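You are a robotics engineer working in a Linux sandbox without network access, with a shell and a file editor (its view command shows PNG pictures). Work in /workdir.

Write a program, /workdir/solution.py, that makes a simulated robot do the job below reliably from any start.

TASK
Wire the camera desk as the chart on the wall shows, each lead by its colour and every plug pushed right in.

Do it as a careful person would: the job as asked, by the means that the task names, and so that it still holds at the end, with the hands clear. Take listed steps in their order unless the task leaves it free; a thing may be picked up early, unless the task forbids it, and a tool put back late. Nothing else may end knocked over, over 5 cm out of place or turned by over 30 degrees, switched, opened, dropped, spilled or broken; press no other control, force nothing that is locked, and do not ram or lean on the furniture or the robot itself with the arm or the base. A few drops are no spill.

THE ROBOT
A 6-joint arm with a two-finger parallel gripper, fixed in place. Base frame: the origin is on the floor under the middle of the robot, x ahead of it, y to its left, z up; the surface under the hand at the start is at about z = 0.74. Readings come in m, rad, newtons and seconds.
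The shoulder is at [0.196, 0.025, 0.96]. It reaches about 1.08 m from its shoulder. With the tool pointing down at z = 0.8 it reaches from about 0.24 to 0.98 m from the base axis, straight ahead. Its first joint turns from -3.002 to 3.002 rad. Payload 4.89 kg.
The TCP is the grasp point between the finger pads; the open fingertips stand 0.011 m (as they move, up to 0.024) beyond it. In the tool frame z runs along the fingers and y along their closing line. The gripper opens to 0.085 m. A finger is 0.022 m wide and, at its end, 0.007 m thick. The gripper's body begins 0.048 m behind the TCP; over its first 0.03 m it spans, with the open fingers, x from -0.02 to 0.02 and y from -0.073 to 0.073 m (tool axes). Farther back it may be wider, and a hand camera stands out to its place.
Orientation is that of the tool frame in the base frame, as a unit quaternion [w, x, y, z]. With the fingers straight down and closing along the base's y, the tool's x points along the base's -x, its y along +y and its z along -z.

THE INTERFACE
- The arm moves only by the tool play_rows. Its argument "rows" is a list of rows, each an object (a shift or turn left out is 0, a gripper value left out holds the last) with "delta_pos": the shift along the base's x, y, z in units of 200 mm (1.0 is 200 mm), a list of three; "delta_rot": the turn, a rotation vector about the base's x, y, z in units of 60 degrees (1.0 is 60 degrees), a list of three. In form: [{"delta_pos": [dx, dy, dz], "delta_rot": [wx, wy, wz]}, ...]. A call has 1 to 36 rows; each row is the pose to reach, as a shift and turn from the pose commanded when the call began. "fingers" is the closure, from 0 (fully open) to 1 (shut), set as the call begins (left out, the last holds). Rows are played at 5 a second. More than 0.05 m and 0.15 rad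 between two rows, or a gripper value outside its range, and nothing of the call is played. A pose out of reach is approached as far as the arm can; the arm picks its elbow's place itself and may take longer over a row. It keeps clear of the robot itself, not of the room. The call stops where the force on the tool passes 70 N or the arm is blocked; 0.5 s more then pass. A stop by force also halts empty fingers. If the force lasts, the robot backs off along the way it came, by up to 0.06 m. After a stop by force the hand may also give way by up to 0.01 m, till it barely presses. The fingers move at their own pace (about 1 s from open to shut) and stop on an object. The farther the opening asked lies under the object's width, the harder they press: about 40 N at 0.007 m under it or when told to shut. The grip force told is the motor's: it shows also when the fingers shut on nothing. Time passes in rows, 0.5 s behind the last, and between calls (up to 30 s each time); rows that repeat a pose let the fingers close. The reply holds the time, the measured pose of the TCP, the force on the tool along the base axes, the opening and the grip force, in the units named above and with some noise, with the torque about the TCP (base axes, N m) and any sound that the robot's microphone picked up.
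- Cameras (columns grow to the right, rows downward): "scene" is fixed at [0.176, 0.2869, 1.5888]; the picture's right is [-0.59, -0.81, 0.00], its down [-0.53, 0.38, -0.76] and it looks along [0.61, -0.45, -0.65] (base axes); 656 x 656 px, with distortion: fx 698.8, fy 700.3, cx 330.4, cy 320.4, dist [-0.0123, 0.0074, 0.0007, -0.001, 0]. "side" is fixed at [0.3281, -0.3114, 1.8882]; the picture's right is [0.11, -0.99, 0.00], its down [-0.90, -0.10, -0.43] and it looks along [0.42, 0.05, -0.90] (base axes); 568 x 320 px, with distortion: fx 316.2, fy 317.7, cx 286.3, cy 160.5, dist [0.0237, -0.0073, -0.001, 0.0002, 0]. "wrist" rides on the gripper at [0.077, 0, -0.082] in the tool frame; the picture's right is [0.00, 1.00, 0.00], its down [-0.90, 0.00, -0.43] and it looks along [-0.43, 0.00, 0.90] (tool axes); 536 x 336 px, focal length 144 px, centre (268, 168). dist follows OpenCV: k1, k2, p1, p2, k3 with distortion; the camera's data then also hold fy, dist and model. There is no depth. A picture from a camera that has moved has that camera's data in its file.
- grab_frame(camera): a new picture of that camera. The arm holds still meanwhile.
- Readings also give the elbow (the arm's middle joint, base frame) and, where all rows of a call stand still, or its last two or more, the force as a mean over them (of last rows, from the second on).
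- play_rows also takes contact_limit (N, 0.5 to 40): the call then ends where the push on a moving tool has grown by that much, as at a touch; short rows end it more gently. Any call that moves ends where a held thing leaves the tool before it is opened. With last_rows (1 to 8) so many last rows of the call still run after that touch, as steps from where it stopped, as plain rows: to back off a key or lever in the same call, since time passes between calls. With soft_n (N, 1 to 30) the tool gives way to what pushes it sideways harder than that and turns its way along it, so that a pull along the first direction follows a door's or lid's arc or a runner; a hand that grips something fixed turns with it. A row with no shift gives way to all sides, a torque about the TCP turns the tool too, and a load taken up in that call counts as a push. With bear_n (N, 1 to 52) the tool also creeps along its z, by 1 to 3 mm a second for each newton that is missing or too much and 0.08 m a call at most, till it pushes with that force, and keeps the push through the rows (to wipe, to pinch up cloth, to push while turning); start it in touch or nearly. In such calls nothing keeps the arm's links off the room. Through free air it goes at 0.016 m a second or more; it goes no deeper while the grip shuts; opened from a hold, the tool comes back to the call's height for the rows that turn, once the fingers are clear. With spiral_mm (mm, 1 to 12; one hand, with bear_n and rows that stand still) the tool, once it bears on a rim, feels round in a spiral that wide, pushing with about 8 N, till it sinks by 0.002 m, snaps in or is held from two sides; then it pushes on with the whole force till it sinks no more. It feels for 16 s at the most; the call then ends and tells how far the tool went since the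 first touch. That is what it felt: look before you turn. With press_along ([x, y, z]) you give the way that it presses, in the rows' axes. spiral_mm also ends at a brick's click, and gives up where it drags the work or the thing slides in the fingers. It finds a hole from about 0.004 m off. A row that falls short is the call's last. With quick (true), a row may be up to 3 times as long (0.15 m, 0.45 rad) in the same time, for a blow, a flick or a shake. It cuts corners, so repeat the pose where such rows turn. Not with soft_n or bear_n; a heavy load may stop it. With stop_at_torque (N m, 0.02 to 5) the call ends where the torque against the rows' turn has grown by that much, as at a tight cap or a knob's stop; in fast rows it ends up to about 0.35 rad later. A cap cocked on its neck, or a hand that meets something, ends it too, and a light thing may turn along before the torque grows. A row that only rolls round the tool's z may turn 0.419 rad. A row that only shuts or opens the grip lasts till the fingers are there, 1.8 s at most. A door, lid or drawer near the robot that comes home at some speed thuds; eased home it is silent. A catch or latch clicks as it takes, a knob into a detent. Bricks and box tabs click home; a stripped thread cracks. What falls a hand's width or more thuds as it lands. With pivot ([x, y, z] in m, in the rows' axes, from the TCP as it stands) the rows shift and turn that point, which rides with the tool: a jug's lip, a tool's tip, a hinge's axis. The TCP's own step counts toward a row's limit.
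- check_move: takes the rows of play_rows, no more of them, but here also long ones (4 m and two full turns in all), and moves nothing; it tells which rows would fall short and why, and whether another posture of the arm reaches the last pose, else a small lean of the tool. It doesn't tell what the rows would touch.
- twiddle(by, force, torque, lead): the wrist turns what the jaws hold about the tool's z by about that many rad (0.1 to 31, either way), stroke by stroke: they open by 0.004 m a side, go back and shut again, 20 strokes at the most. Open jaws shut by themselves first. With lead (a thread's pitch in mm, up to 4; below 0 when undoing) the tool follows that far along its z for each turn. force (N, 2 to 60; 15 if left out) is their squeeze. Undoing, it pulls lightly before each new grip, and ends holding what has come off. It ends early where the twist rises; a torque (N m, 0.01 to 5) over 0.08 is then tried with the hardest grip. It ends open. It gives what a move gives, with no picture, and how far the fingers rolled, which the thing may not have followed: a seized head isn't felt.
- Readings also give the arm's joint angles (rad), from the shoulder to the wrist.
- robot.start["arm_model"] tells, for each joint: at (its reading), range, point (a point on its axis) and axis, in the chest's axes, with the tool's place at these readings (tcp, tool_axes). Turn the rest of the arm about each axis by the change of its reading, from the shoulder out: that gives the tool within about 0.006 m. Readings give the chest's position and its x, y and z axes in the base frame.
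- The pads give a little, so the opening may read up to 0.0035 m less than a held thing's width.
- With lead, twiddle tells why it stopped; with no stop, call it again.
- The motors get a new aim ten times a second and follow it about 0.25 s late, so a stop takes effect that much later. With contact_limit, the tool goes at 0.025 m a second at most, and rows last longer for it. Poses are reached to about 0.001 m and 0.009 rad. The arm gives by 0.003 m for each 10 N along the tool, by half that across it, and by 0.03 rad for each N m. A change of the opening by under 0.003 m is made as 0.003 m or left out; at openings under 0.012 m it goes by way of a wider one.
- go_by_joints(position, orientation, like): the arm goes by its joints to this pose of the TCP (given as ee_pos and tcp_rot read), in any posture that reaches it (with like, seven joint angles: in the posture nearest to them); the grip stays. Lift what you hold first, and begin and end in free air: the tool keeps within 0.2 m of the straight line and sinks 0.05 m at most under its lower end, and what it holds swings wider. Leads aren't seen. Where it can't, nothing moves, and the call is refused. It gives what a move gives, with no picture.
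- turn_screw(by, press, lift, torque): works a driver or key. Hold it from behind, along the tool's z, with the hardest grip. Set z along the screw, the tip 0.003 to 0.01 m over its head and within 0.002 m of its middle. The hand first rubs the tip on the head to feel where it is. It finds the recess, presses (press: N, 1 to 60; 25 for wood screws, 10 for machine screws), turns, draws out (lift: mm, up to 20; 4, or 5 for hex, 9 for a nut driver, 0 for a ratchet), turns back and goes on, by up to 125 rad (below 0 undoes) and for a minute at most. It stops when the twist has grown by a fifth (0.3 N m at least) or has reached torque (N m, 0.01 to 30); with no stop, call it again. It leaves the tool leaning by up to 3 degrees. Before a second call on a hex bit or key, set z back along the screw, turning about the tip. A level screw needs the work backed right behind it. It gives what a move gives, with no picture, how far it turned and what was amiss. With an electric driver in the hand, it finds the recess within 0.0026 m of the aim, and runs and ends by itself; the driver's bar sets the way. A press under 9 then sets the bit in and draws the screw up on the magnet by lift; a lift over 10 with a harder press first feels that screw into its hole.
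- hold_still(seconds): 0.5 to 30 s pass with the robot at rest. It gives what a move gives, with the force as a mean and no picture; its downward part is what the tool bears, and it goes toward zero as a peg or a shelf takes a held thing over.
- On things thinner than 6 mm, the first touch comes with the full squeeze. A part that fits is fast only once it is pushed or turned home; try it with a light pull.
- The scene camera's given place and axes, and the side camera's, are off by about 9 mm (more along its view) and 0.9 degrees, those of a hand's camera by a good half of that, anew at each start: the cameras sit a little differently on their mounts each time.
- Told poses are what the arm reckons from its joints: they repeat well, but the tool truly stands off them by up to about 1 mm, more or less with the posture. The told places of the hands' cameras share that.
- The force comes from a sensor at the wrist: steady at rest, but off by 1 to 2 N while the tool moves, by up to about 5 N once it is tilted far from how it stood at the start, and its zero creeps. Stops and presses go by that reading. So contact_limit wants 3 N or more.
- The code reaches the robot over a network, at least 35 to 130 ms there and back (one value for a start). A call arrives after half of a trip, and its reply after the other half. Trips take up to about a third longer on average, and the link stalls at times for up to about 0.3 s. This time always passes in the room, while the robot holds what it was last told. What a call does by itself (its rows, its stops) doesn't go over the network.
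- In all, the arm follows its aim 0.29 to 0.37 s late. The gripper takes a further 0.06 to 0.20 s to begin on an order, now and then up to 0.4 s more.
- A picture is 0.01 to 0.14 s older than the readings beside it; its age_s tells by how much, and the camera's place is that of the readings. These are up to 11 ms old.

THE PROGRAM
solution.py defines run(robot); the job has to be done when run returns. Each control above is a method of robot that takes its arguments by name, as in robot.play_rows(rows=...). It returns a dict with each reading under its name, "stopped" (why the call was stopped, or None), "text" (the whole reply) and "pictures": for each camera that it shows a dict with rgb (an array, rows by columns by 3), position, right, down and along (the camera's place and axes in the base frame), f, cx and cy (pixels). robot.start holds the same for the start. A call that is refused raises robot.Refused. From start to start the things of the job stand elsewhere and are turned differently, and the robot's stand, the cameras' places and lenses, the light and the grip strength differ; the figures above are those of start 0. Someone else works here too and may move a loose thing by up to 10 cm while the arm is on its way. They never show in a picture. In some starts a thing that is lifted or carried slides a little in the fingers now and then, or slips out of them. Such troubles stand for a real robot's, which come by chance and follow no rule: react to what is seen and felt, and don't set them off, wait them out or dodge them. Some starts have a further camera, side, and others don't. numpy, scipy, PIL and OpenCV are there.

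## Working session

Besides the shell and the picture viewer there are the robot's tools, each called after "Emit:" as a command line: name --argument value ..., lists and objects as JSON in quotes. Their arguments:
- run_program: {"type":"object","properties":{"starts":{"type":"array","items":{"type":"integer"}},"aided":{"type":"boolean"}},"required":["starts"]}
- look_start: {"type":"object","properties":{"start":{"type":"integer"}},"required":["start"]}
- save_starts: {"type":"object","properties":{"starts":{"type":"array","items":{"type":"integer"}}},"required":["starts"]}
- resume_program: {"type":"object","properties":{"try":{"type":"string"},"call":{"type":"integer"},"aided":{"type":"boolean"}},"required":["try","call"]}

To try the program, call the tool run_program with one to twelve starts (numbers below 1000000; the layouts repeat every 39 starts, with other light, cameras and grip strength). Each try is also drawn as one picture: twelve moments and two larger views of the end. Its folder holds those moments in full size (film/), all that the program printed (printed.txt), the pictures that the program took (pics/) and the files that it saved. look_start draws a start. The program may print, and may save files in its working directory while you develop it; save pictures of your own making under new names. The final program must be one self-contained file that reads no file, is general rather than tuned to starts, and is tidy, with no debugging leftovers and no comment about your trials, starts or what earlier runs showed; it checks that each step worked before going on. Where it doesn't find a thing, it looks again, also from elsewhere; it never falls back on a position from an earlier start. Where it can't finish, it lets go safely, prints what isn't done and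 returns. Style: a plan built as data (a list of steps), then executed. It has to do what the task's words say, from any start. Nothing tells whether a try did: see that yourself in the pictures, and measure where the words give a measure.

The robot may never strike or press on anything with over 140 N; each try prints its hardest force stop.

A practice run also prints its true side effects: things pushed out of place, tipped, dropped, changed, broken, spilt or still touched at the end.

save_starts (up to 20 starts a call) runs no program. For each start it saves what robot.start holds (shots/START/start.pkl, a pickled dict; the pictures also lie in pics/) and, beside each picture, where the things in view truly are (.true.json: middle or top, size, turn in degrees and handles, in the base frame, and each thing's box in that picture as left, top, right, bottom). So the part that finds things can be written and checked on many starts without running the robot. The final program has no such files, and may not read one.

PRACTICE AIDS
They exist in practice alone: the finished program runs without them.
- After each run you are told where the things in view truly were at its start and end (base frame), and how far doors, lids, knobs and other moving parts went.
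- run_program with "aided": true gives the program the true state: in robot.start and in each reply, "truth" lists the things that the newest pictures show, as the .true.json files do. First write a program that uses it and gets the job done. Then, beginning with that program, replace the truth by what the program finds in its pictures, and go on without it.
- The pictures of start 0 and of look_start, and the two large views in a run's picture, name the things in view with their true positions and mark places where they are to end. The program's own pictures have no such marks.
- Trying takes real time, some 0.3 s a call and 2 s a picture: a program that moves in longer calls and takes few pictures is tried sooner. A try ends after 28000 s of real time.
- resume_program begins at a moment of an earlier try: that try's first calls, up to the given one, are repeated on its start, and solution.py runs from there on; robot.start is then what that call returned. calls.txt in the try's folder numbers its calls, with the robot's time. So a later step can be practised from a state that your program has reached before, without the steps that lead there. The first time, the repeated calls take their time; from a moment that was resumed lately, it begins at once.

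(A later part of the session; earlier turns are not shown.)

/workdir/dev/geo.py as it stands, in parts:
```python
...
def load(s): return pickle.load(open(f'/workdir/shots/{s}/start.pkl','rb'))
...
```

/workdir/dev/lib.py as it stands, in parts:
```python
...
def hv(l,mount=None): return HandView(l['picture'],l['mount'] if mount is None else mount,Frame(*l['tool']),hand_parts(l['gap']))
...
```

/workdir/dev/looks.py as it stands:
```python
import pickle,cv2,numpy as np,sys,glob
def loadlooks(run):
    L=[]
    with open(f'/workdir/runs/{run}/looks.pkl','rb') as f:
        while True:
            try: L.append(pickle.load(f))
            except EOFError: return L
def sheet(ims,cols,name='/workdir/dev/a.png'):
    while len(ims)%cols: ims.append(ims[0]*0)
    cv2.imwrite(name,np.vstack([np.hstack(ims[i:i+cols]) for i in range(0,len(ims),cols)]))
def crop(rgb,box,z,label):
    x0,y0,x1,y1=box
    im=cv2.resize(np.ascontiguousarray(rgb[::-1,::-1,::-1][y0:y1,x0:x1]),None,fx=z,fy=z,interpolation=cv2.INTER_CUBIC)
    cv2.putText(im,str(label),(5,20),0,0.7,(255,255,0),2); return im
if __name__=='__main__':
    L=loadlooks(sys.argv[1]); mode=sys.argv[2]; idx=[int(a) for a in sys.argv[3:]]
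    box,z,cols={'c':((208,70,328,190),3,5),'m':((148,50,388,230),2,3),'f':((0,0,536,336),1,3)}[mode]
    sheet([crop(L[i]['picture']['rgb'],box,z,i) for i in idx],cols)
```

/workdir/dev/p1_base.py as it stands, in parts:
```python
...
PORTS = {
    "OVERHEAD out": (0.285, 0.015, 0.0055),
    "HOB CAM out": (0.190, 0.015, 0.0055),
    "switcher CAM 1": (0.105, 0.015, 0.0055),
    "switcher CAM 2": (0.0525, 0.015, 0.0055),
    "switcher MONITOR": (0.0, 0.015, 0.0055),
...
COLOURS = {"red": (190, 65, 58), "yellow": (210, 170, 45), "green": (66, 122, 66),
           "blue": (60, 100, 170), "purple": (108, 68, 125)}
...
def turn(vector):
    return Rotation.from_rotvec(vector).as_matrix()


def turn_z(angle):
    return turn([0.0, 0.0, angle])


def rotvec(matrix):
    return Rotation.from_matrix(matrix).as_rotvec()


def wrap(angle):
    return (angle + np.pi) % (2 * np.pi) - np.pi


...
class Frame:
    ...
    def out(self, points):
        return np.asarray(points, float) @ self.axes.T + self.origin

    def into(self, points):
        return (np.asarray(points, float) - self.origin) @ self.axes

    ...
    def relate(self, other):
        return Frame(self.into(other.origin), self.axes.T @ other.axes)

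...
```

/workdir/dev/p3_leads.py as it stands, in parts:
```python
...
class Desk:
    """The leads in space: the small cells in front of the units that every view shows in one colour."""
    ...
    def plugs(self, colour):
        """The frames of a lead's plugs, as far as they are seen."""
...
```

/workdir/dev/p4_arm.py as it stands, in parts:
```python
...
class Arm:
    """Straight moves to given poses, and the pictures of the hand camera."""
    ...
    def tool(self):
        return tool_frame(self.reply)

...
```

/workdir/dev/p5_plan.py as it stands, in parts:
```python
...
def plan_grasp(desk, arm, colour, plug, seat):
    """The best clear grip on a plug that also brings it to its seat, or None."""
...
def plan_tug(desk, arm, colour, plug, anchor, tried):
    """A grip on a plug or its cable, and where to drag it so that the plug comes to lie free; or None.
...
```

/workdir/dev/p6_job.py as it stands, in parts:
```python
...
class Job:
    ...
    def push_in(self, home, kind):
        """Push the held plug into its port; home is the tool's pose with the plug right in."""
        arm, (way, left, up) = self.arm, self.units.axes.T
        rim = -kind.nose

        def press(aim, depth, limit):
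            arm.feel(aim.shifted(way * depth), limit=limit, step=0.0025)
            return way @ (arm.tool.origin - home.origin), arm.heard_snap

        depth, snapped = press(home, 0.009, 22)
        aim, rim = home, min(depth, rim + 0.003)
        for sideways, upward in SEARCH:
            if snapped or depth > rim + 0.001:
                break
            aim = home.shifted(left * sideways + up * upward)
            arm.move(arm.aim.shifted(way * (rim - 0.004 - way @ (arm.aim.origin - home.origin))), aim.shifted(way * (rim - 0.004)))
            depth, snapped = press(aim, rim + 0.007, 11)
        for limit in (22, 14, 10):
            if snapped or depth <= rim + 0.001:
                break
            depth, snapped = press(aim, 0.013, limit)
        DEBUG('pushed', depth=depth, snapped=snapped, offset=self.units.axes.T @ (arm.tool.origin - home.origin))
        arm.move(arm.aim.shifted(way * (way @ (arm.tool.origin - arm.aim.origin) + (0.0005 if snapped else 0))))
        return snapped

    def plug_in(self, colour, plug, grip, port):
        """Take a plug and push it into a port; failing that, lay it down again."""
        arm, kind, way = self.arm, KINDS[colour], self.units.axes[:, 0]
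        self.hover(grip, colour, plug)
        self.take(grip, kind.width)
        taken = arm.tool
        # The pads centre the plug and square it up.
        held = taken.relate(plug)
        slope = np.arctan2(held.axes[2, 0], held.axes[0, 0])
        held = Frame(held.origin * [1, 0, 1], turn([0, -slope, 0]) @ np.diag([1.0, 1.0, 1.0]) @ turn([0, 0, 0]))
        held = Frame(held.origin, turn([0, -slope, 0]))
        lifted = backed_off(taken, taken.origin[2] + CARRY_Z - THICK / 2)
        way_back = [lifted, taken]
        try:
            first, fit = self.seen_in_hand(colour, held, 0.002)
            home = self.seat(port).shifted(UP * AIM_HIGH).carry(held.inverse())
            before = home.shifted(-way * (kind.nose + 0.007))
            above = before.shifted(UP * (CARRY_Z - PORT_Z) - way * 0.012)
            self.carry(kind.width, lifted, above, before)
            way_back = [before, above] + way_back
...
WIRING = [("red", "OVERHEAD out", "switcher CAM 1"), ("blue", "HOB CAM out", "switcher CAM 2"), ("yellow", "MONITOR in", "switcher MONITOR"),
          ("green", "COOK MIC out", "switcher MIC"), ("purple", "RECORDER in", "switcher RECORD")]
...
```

```bash
cd /workdir/dev; python3 - <<'E'
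s=open('p6_job.py').read()
s=s.replace('''        held = Frame(held.origin * [1, 0, 1], turn([0, -slope, 0]) @ np.diag([1.0, 1.0, 1.0]) @ turn([0, 0, 0]))
        held = Frame(held.origin, turn([0, -slope, 0]))
''','''        held = Frame(held.origin * [1, 0, 1], turn([0, -slope, 0]))
''').replace("for limit in (22, 14, 10):","for limit in (24, 32, 40):")
open('p6_job.py','w').write(s)
E
cat > dbg.py <<'E'


import pickle as _pk, time as _tm
_DBG = open('debug.txt', 'w')
_KNOWN = ('clock', 'ee_pos', 'tcp_rot', 'ft_force', 'wrist_torque', 'finger_gap', 'finger_force', 'joint angles', 'elbow', 'chest position', 'chest axes', "joints allow a turn about the tool's z of")
_LOOKS = []; _ST = dict(desk=0, U=None, n=dict(tug=0, TROUBLE=0, search=0))
def SAY(*a):
    np.set_printoptions(suppress=True, linewidth=200)
    print(*a, file=_DBG, flush=True)
def _mm(v): return (np.asarray(v) * 1000).round(1)
def _true(colour, near):
    ts = [t for t in (_LOOKS[-1] or []) if t['name'] == colour + ' plug']
    if not ts: return None, None
    t = min(ts, key=lambda t: np.linalg.norm(np.array(t['centre']) - near))
    R = turn_z(np.radians(t['yaw'] + 90)) @ turn([0, -np.radians(t['tilt'] - 90), 0])
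    return Frame(np.array(t['centre']) + R[:, 0] * (0.084 - t['size'][2]) / 2, R), t
def DEBUG(kind, **k):
    U = _ST['U']
    if kind == 'fit':
        SAY('mount', _mm(k['mount']), 'units', k['units'].origin.round(4), np.degrees(k['units'].heading).round(2), k['counts'])
    elif kind == 'rack':
        j = k['job']; _ST['U'] = j.units
        _pk.dump((j.units.origin, j.units.axes, j.ports, j.arm.mount), open('rack.pkl', 'wb'))
    elif kind == 'play':
        a = k['arm']; r = a.reply
        o = ' '.join(f"{x[:3]}={y:.2f}" for x, y in k['options'].items())
        at = a.tool.origin if U is None else U.into(a.tool.origin)
        SAY(f"    t{r['clock']} at", _mm(at), 'err', _mm(a.tool.origin - k['goal'].origin), (rotvec(a.tool.axes @ k['goal'].axes.T) * 1000).round(0), 'F', r['ft_force'], 'gap', r['finger_gap'], o,
              [l.replace("the force on the tool changed by as much as was asked; the commanded pose now lies on the row's line, as far along as the tool got", 'TOUCH') for l in r['text'].split('\n') if l.split(':')[0] not in _KNOWN] or '')
    elif kind == 'look':
        a = k['arm']
        rec = dict(picture=k['reply']['pictures']['wrist'], truth=k['reply'].get('truth'), tool=(a.tool.origin, a.tool.axes), gap=a.gap, mount=a.mount, clock=a.reply['clock'])
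        with open('looks.pkl', 'ab') as f: _pk.dump(rec, f)
        _LOOKS.append(rec['truth']); a.robot_look = len(_LOOKS) - 1; SAY('    look', len(_LOOKS) - 1)
    elif kind == 'desk':
        d = k['desk']; _ST['desk'] += 1
        _pk.dump((d.points, d.labels), open(f"desk{_ST['desk']}.pkl", 'wb')); SAY('  desk', _ST['desk'], len(d.views), 'views, look', len(_LOOKS) - 1)
    elif kind == 'plug':
        SAY('   plug', k['colour'], _mm(k['at']), round(k['fit'], 2), k['stub'])
    elif kind == 'grasp':
        p, g = k['plug'], k['grip']; tp, t = _true(k['colour'], p.origin)
        SAY('GRASP', k['colour'], k['port'], _mm(U.into(p.origin)), 'h', round(np.degrees(wrap(p.heading - U.heading))), 'p', round(np.degrees(p.pitch), 1),
            *(() if tp is None else ('err', _mm(tp.into(p.origin)), 'tilt', t['tilt'])), 'BLOCKED' if g is None else f"lean {np.degrees(np.arccos(-g.tool.axes[2, 2])):.0f} open {g.opening:.3f}")
    elif kind == 'in hand':
        a = k['arm']; h, s = k['held'], k['seen']; tp, t = _true(k['colour'], a.tool.out(h.origin))
        def d(f): r = h.relate(f); return f"{_mm(r.origin)} {np.degrees(r.pitch):.1f}"
        SAY('  hand seen', d(s), 'fit', round(k['fit'], 2), *(() if tp is None else ('true', d(a.tool.relate(tp)))))
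    elif kind == 'end':
        print('END', _ST['n'], 'clock', k['job'].arm.reply['clock'], 'filled', len(k['job'].filled))
    else:
        if kind in _ST['n']: _ST['n'][kind] += 1
        SAY(' ', kind, *[f'{a}={_mm(b) if isinstance(b, np.ndarray) else round(b, 4) if isinstance(b, float) else b}' for a, b in k.items()])
E
cat > build.sh <<'E'
cd /workdir/dev; cat p1_base.py p2_survey.py p3_leads.py p4_arm.py p5_plan.py dbg.py p6_job.py > ../solution.py; python3 -m pyflakes ../solution.py 2>/dev/null; python3 -m py_compile ../solution.py
E
bash build.sh; cat > lib.py.new <<'E'
E
rm lib.py.new; sed -i "s#exec(open('/workdir/dev/p3_leads.py').read())#[exec(open('/workdir/dev/'+f).read(),globals()) for f in ('p2_survey.py','p3_leads.py','p4_arm.py','p5_plan.py','p6_job.py')]#" lib.py
cat > t13.py <<'E'
exec(open('lib.py').read())
import geo,types
for s in (2,7,8,26,27,30):
    run=f'007_start{s}'; L=loadlooks(run); o,a,ports,mount=pickle.load(open(f'../runs/{run}/rack.pkl','rb')); U=Frame(o,a)
    D=Desk([hv(l,mount) for l in L[13:]],U,-0.56,0.46); arm=Arm(types.SimpleNamespace(start=geo.load(s))); out=[]
    for c,*ps in WIRING:
        ps.sort(key=lambda p:-PORTS[p][0]); pl=sorted(D.plugs(c),key=lambda p:-U.into(p.origin)[1])
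        for p,port in zip(pl,ps):
            t=time.time(); g=plan_grasp(D,arm,c,p,Frame(ports[port],U.axes)); t=time.time()-t
            if g: out.append(f"{c[0]}{np.degrees(np.arccos(-g.tool.axes[2,2])):.0f}/{g.opening*1000:.0f}")
            else:
                t=time.time(); tg=plan_tug(D,arm,c,p,None,[]); out.append(f"{c[0]} BLOCKED {time.time()-t:.1f}s {tg and (tg[3],(tg[1].origin-tg[0].tool.origin).round(3))}")
    print(s,out,round(t,2))
E
python3 t13.py
```

```text
2 ['r15/34', 'r15/34', 'b15/34', 'b15/34', 'y15/34', 'y15/34', 'g15/27', 'g15/27', 'p15/34', 'p30/34'] 0.05
7 ['r BLOCKED 0.1s (13, array([-0.087,  0.096,  0.   ]))', 'r BLOCKED 0.1s (11, array([-0.083, -0.1  ,  0.   ]))', 'b15/34', 'b15/34', 'y15/34', 'y15/34', 'g15/27', 'g15/27', 'p15/34', 'p15/34'] 0.03
8 ['r15/34', 'r15/34', 'b15/34', 'b15/34', 'y15/34', 'y15/34', 'g15/27', 'g15/27', 'p15/34', 'p BLOCKED 0.0s (2, array([ 0.029, -0.007,  0.   ]))'] 1798349793.7
26 ['r15/34', 'r15/34', 'b15/34', 'b15/34', 'y15/34', 'y15/34', 'g15/27', 'g15/27', 'p15/34', 'p15/34'] 0.04
27 ['r15/34', 'r15/34', 'b15/34', 'b15/34', 'y15/34', 'y15/34', 'g15/27', 'g15/27', 'p15/34', 'p30/34'] 0.05
30 ['r15/34', 'r15/34', 'b15/34', 'b15/34', 'y15/34', 'y15/34', 'g15/27', 'g15/27', 'p15/34', 'p15/34'] 0.05
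```

Emit:
run_program --starts '[0]' --aided true

```text
start 0: the program ran to its end; ended at 623 s after 402 calls; force stops 0; side effects: none; picture: runs/008_start0/film.png
truly, at the start (base frame, m): red lead middle [0.597, -0.014, 0.743]; red plug middle [0.705, 0.028, 0.747], turned -88.0 degrees; red plug middle [0.708, -0.047, 0.747], turned -88.0 degrees; blue lead middle [0.627, -0.17, 0.743]; blue plug middle [0.737, -0.133, 0.747], turned -90.0 degrees; blue plug middle [0.736, -0.208, 0.747], turned -90.0 degrees; yellow lead middle [0.616, -0.328, 0.743]; yellow plug middle [0.717, -0.27, 0.747], turned -79.0 degrees; yellow plug middle [0.731, -0.343, 0.747], turned -79.0 degrees; green lead middle [0.665, -0.377, 0.748]; green plug middle [0.788, -0.41, 0.747], turned -123.0 degrees; green plug middle [0.748, -0.473, 0.747], turned -123.0 degrees; purple lead middle [0.67, -0.574, 0.743]; purple plug middle [0.781, -0.539, 0.747], turned -91.0 degrees; purple plug middle [0.779, -0.614, 0.747], turned -91.0 degrees
truly, at the end (base frame, m): red lead middle [0.721, -0.075, 0.763]; red plug middle [0.825, 0.015, 0.78], turned -89.0 degrees; red plug middle [0.825, -0.165, 0.78], turned -90.0 degrees; blue lead middle [0.719, -0.149, 0.76]; blue plug middle [0.825, -0.08, 0.78], turned -90.0 degrees; blue plug middle [0.825, -0.218, 0.78], turned -91.0 degrees; yellow lead middle [0.723, -0.364, 0.76]; yellow plug middle [0.825, -0.271, 0.78], turned -89.0 degrees; yellow plug middle [0.825, -0.46, 0.78], turned -91.0 degrees; green lead middle [0.728, -0.439, 0.762]; green plug middle [0.836, -0.323, 0.78], turned -90.0 degrees; green plug middle [0.836, -0.555, 0.78], turned -90.0 degrees; purple lead middle [0.737,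 -0.513, 0.768]; purple plug middle [0.825, -0.376, 0.78], turned -89.0 degrees; purple plug middle [0.825, -0.65, 0.78], turned -91.0 degrees
yellow lead: no loose yellow plug was found; trying again
END {'tug': 3, 'TROUBLE': 1, 'search': 0} clock 623.2 filled 10
```

```bash
cd /workdir; grep -v "^    " runs/008_start0/debug.txt | grep -v "^   plug" | cut -c1-170
```

```text
mount [ 1.2 -0.2 13.1 -1.2 -6.9  2.5] units [ 0.8418 -0.2701  0.7404] -0.04 [2 5 6 6 5 5 7 6 5 2]
  desk 1 5 views, look 17
  desk 2 5 views, look 18
GRASP red OVERHEAD out [-120.4  298.4    7. ] h 2 p 0.0 err [ 0.1 -0.2  0.4] tilt 90 lean 15 open 0.034
  hover shift=[ 0.7 -0.2  0.5] fit=0.9412
  hand seen [-0.   0.   0.8] 1.7 fit 0.93 true [-0.1  0.5 -0.4] 0.0
  hand seen [0.6 0.  0.5] 3.6 fit 0.9 true [-0.3  0.6 -1.2] -1.8
  pushed depth=0.0004 snapped=True offset=[ 0.4 -0.4 -0.3]
  desk 3 5 views, look 26
  desk 4 5 views, look 27
GRASP red switcher CAM 1 [-80.7 185.6   7. ] h -27 p -0.0 err [-0.4 -0.2  0.4] tilt 90 lean 15 open 0.034
  hover shift=[ 0.4 -0.2  0.6] fit=0.92
  hand seen [-0.   0.   0.7] 1.9 fit 0.9 true [ 0.4  0.2 -0.4] -0.0
  hand seen [0.3 0.  0.1] 1.7 fit 0.93 true [-0.3  0.3 -1.1] -1.9
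  pushed depth=-0.0 snapped=True offset=[-0.  -0.5 -0.3]
  desk 5 5 views, look 35
  desk 6 5 views, look 35
GRASP blue HOB CAM out [-88.7 136.7   7. ] h -1 p -0.0 err [-0.3 -0.4  0.4] tilt 90 lean 15 open 0.028
  hover shift=[ 1.   0.6 -0.3] fit=0.902
  hand seen [0.6 0.  0.2] 0.6 fit 0.9 true [ 0.3  0.  -0.4] 0.0
  hand seen [1.3 0.  0.3] 3.3 fit 0.93 true [-0.1  0.  -0.7] 0.1
  pushed depth=0.0 snapped=True offset=[ 0.  -0.2 -0.4]
  desk 7 5 views, look 43
  desk 8 5 views, look 44
GRASP blue switcher CAM 2 [-82.6  54.9   7. ] h -33 p -0.0 err [-0.4 -0.8  0.4] tilt 90 lean 15 open 0.034
  hover shift=[ 1.1  0.9 -0.6] fit=0.9216
  hand seen [ 1.   0.  -0.4] -1.3 fit 0.82 true [ 0.9 -0.3 -0.4] 0.0
  hand seen [1.  0.  0.7] 2.6 fit 0.93 true [ 0.5 -0.4 -0.6] 1.3
  pushed depth=-0.0004 snapped=True offset=[-0.4 -0.5 -0.4]
  desk 9 5 views, look 52
  desk 10 5 views, look 53
GRASP yellow switcher MONITOR [-109.     3.8    7. ] h 11 p 0.0 err [-0.3  0.6  0.4] tilt 90 lean 15 open 0.034
  hover shift=[ 1.1 -0.   0.1] fit=0.9412
  hand seen [0.1 0.  0.9] 1.5 fit 0.89 true [-0.5 -0.1 -0.4] -0.0
  hand seen [0.9 0.  0.2] 2.8 fit 0.89 true [-0.2  0.6 -1.5] -1.4
  pushed depth=0.0003 snapped=True offset=[ 0.3 -0.6 -0.3]
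  desk 11 5 views, look 61
  desk 12 4 views, look 61
GRASP yellow MONITOR in [-73.  -83.4   9.3] h -9 p 3.6 err [0.4 0.8 2.8] tilt 90 BLOCKED
  desk 13 10 views, look 67
  tug spot=[-143.4  -72.     4.8] index=9 shift=[-70.9 -24.3   0. ]
  hover shift=[ 0.2  0.4 -0.1] fit=0.9048
  desk 14 5 views, look 73
  desk 15 8 views, look 77
GRASP yellow MONITOR in [-176.4 -141.3    9.5] h -66 p 4.8 err [ 0.  -0.5  2.9] tilt 90 BLOCKED
  desk 16 10 views, look 78
  tug spot=[-242.5   -8.2    3.3] index=19 shift=[88.5 46.5  0. ]
  hover shift=[-0.3 -0.3 -0.1] fit=0.9744
  desk 17 5 views, look 84
  desk 18 16 views, look 95
  desk 19 26 views, look 105
  TROUBLE what=no loose yellow plug was found
  desk 20 5 views, look 110
  desk 21 4 views, look 110
GRASP yellow MONITOR in [-72.2 -79.7   9.1] h -21 p 0.8 err [0.1 0.5 2.6] tilt 90 lean 15 open 0.034
  hover shift=[-0.7 -0.6  0.2] fit=0.9608
  hand seen [-0.3  0.  -1.2] 0.0 fit 0.93 true [ 0.4  0.6 -2.6] -0.8
  hand seen [1.1 0.  0.7] 2.9 fit 0.93 true [ 0.9  0.5 -1.5] -1.1
  pushed depth=-0.0003 snapped=True offset=[-0.3 -0.3  1.5]
  desk 22 5 views, look 118
  desk 23 5 views, look 118
GRASP green switcher MIC [-119.5 -145.9    7. ] h -42 p -0.0 err [-0.2 -0.   0.4] tilt 90 lean 15 open 0.021
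  hover shift=[1.1 0.1 0.2] fit=0.9268
  hand seen [-0.8  0.   1.3] 2.2 fit 0.87 true [ 0.2  0.1 -0.4] -0.0
  hand seen [0.6 0.  1.3] 1.6 fit 0.81 true [ 0.5  0.4 -2. ] -1.9
  pushed depth=0.0001 snapped=True offset=[ 0.1 -0.3 -0.1]
  desk 24 5 views, look 126
  desk 25 5 views, look 126
GRASP green COOK MIC out [-146.5 -202.1    7. ] h -58 p -0.0 err [ 0.  -0.   0.4] tilt 90 lean 15 open 0.027
  hover shift=[ 0.5 -0.  -0. ] fit=0.9512
  hand seen [-0.6  0.   0.6] 1.5 fit 0.87 true [ 0.5  0.3 -0.4] -0.0
  hand seen [0.4 0.  1.8] 2.3 fit 0.76 true [ 1.4 -0.3 -0.8] -1.4
  pushed depth=0.0002 snapped=True offset=[ 0.2 -0.4 -0.5]
  desk 26 5 views, look 134
  desk 27 6 views, look 135
GRASP purple switcher RECORD [ -45. -269.    7.] h -2 p -0.0 err [-0.8  0.1  0.4] tilt 90 BLOCKED
GRASP purple RECORDER in [ -45.8 -343.7    7. ] h -1 p -0.0 err [0.3 0.4 0.4] tilt 90 lean 35 open 0.034
  hover shift=[ 0.9 -0.3  0.4] fit=0.9302
  hand seen [0.6 0.  1.2] 1.2 fit 0.73 true [-0.3  0.8 -0.4] -0.0
  hand seen [0.6 0.  0.4] 1.6 fit 0.91 true [-0.3  0.2 -1.3] -1.2
  pushed depth=0.0007 snapped=True offset=[ 0.7 -0.6 -0.3]
  desk 28 5 views, look 143
  desk 29 5 views, look 143
GRASP purple switcher RECORD [ -42.6 -268.1    7. ] h 13 p 0.0 err [-0.   0.4  0.4] tilt 90 BLOCKED
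  desk 30 10 views, look 148
  tug spot=[-112.6 -283.     5.4] index=9 shift=[-99.8  -7.    0. ]
  hover shift=[ 0.1 -0.6 -0.1] fit=0.8
  desk 31 5 views, look 154
  desk 32 4 views, look 154
GRASP purple switcher RECORD [-167.3 -248.6    7. ] h 71 p 0.0 err [-0.2  0.2  0.4] tilt 90 lean 15 open 0.034
  hover shift=[ 0.9  0.5 -0.7] fit=0.8039
  hand seen [ 1.5 -0.  -0.5] -2.0 fit 0.87 true [ 0.2  0.3 -0.4] 0.0
  hand seen [-0.6  0.   1.5] 3.8 fit 0.89 true [-0.5  0.4  0.4] 2.1
  pushed depth=-0.0001 snapped=True offset=[-0.1 -0.2 -0.2]
```

View /workdir/runs/008_start0/film.png

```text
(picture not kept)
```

```bash
cd /workdir/dev; cat >> lib.py <<'E'
PAL=np.array(list(COLOURS.values()))[:,::-1]
def rack(run):
    o,a,ports,mount=pickle.load(open(f'/workdir/runs/{run}/rack.pkl','rb')); return Frame(o,a),ports,mount
def top(U,points,labels,yc,label='',half=0.2,depth=0.33,s=1000):
    P=U.into(points); o=np.argsort(P[:,2]); P=P[o]; labels=labels[o]
    im=np.full((int(depth*s),int(2*half*s),3),30,np.uint8)
    for p,l in zip(P,labels):
        c,r=int((yc+half-p[1])*s),int(-p[0]*s); col=PAL[l-1]*(0.6+p[2]*12)+p[2]*1500
        cv2.rectangle(im,(c-1,r-1),(c+1,r+1),np.clip(col,0,255).tolist(),-1)
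    cv2.putText(im,str(label),(5,im.shape[0]-8),0,0.6,(255,255,0),2); cv2.rectangle(im,(0,0),im.shape[1::-1],(90,90,90),1); return im
def labelim(v): return np.where(v.labels[...,None]>0,PAL[v.labels-1][...,::-1],0).astype(np.uint8)
E
cat > desks.py <<'E'
exec(open('lib.py').read())
run=sys.argv[1]; U,ports,mount=rack(run); ims=[]; L=None
for a in sys.argv[2:]:
    if a[0]=='L':
        L=L or loadlooks(run); ims.append(crop(L[int(a[1:])]['picture']['rgb'],(68,6,468,336),1,a)); continue
    if a[0]=='M':
        L=L or loadlooks(run); ims.append(crop(labelim(hv(L[int(a[1:])])),(68,6,468,336),1,a)); continue
    P,l=pickle.load(open(f'/workdir/runs/{run}/desk{a}.pkl','rb')); y=U.into(P)[:,1]
    ims.append(top(U,P,l,(y.min()+y.max())/2,a))
sheet(ims,4)
E
python3 desks.py 008_start0 12 13 15 16 19 21 27 29 L59 M59 L60 M60; grep -A4 -E "desk (17|18|19) " ../runs/008_start0/debug.txt | grep -v "^    "
```

```text
  desk 17 5 views, look 84
   plug yellow [-0.1  0.9 43.1] 0.54 (0, 83)
   plug yellow [-0.7 -5.8 41.3] 0.33 (0, 220)
   plug yellow [-72.4  -2.1  43.2] 0.11 (827, 11)
--
  desk 18 16 views, look 95
   plug yellow [ 0.7  0.1 42.3] 0.57 (0, 57)
--
  desk 19 26 views, look 105
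   plug yellow [-0.   0.9 43.2] 0.56 (0, 53)
   plug yellow [-1.3 -2.8 43.1] 0.56 (0, 34)
  TROUBLE what=no loose yellow plug was foundTraceback (most recent call last):
  File "/workdir/dev/desks.py", line 7, in <module>
    L=L or loadlooks(run); ims.append(crop(labelim(hv(L[int(a[1:])])),(68,6,468,336),1,a)); continue
                                           ~~~~~~~^^^^^^^^^^^^^^^^^^^
  File "<string>", line 33, in labelim
IndexError: index 255 is out of bounds for axis 0 with size 5
```

View /workdir/dev/a.png

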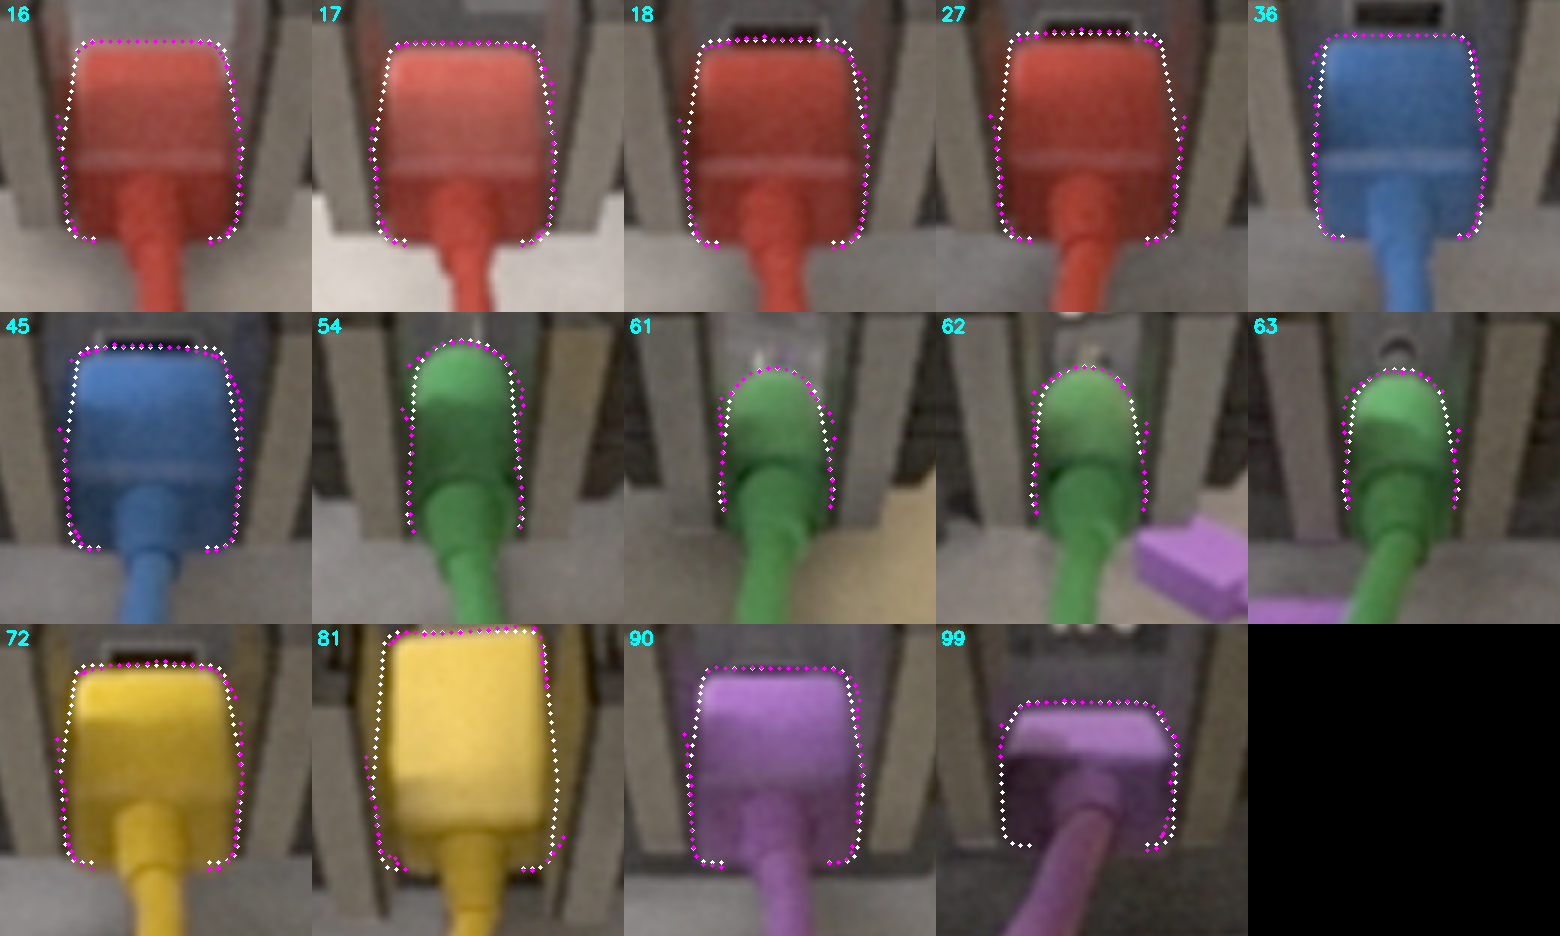

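```bash
cd /workdir/dev; sed -i 's/PAL\[v.labels-1\]/PAL[v.labels.astype(int)-1]/' lib.py; python3 desks.py 008_start0 12 13 15 16 17 21 27 29 L59 M59 L82 M82
```

```text
(no output)
```

View /workdir/dev/a.png

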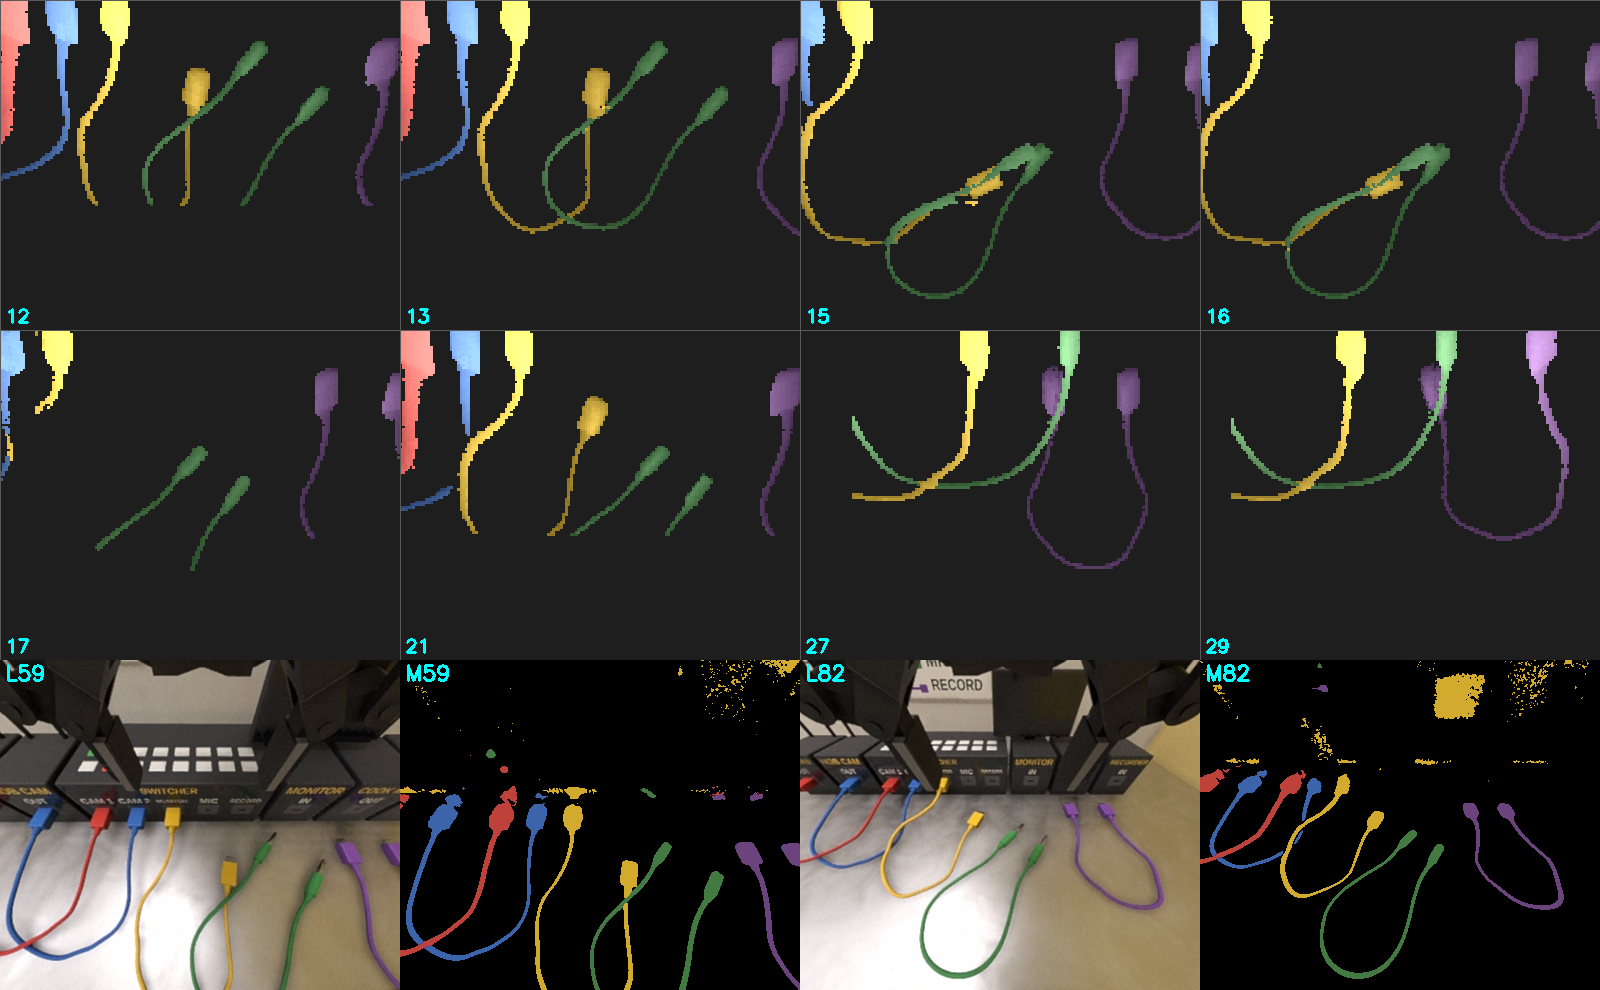

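```bash
cd /workdir/dev; python3 desks.py 008_start0 L79 L80 L81 L83 M79 M80 M81 M83; awk '/index=19/{f=1} f{print; n++} n>12{exit}' ../runs/008_start0/debug.txt | cut -c1-190; python3 - <<'E'
from looks import *
L=loadlooks('008_start0')
for i in (80,81,82,84,110): print(i,L[i]['clock'],[(t['centre'],t['yaw']) for t in L[i]['truth'] if t['name']=='yellow plug'])
E
```

```text
  tug spot=[-242.5   -8.2    3.3] index=19 shift=[88.5 46.5  0. ]
    t293.1 at [-242.    -8.7   95.9] err [ 0.5 -0.5  0.9] [ 0.  3. -2.] F [-0.2, 0.4, 0.0] gap 0.016 fin=0.81 
    look 79
  hover shift=[-0.3 -0.3 -0.1] fit=0.9744
    t297.9 at [-242.7   -8.3   24. ] err [-0.2 -0.1  2.3] [ 0.  3. -2.] F [0.2, -0.4, 0.5] gap 0.016 con=6.00 ['stopped in row 20: TOUCH']
    t299.4 at [-242.8   -8.3   24.1] err [-0.1  0.   0.1] [0. 0. 0.] F [0.0, -0.2, 0.1] gap 0.0044 fin=1.00 ['mean force: [0.21, -0.32, 0.29]']
    t305.2 at [-153.4   38.6   25.8] err [ 0.5  0.3 -0.3] [ 0.  3. -2.] F [-0.9, -0.8, 0.5] gap 0.0044 con=6.00 
    t306.5 at [-153.5   38.5   25.9] err [ 0.4  0.2 -0.2] [ 0.  3. -2.] F [-0.3, -0.8, 0.0] gap 0.0164 fin=0.81 ['mean force: [-0.5, -0.71, 0.32]']
    t310.3 at [-153.5   38.2   94.7] err [-0.2 -0.3 -0.3] [0. 0. 0.] F [-0.1, -0.6, -0.3] gap 0.0164 con=8.00 
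    t314.0 at [-140.2   40.3  139.7] err [-0.2  0.3 -0.3] [-2. -1.  2.] F [0.3, -0.6, -0.1] gap 0.0852 fin=0.01 
    look 80
    t315.9 at [-49.8 -39.8 160.7] err [0.2 0.2 0.7] [ 2. -4. -1.] F [-0.2, 0.0, -0.4] gap 0.0852 fin=0.01 
    look 81
80 314.0 [([0.825, -0.27, 0.78], -90.0), ([0.714, -0.277, 0.765], -99.0)]
81 315.9 [([0.825, -0.27, 0.78], -90.0), ([0.758, -0.306, 0.761], -51.0)]
82 317.9 [([0.825, -0.27, 0.78], -90.0), ([0.754, -0.344, 0.747], -112.0)]
84 321.4 [([0.825, -0.27, 0.78], -90.0), ([0.754, -0.344, 0.747], -112.0)]
110 381.6 [([0.825, -0.27, 0.78], -90.0), ([0.754, -0.344, 0.747], -112.0)]
```

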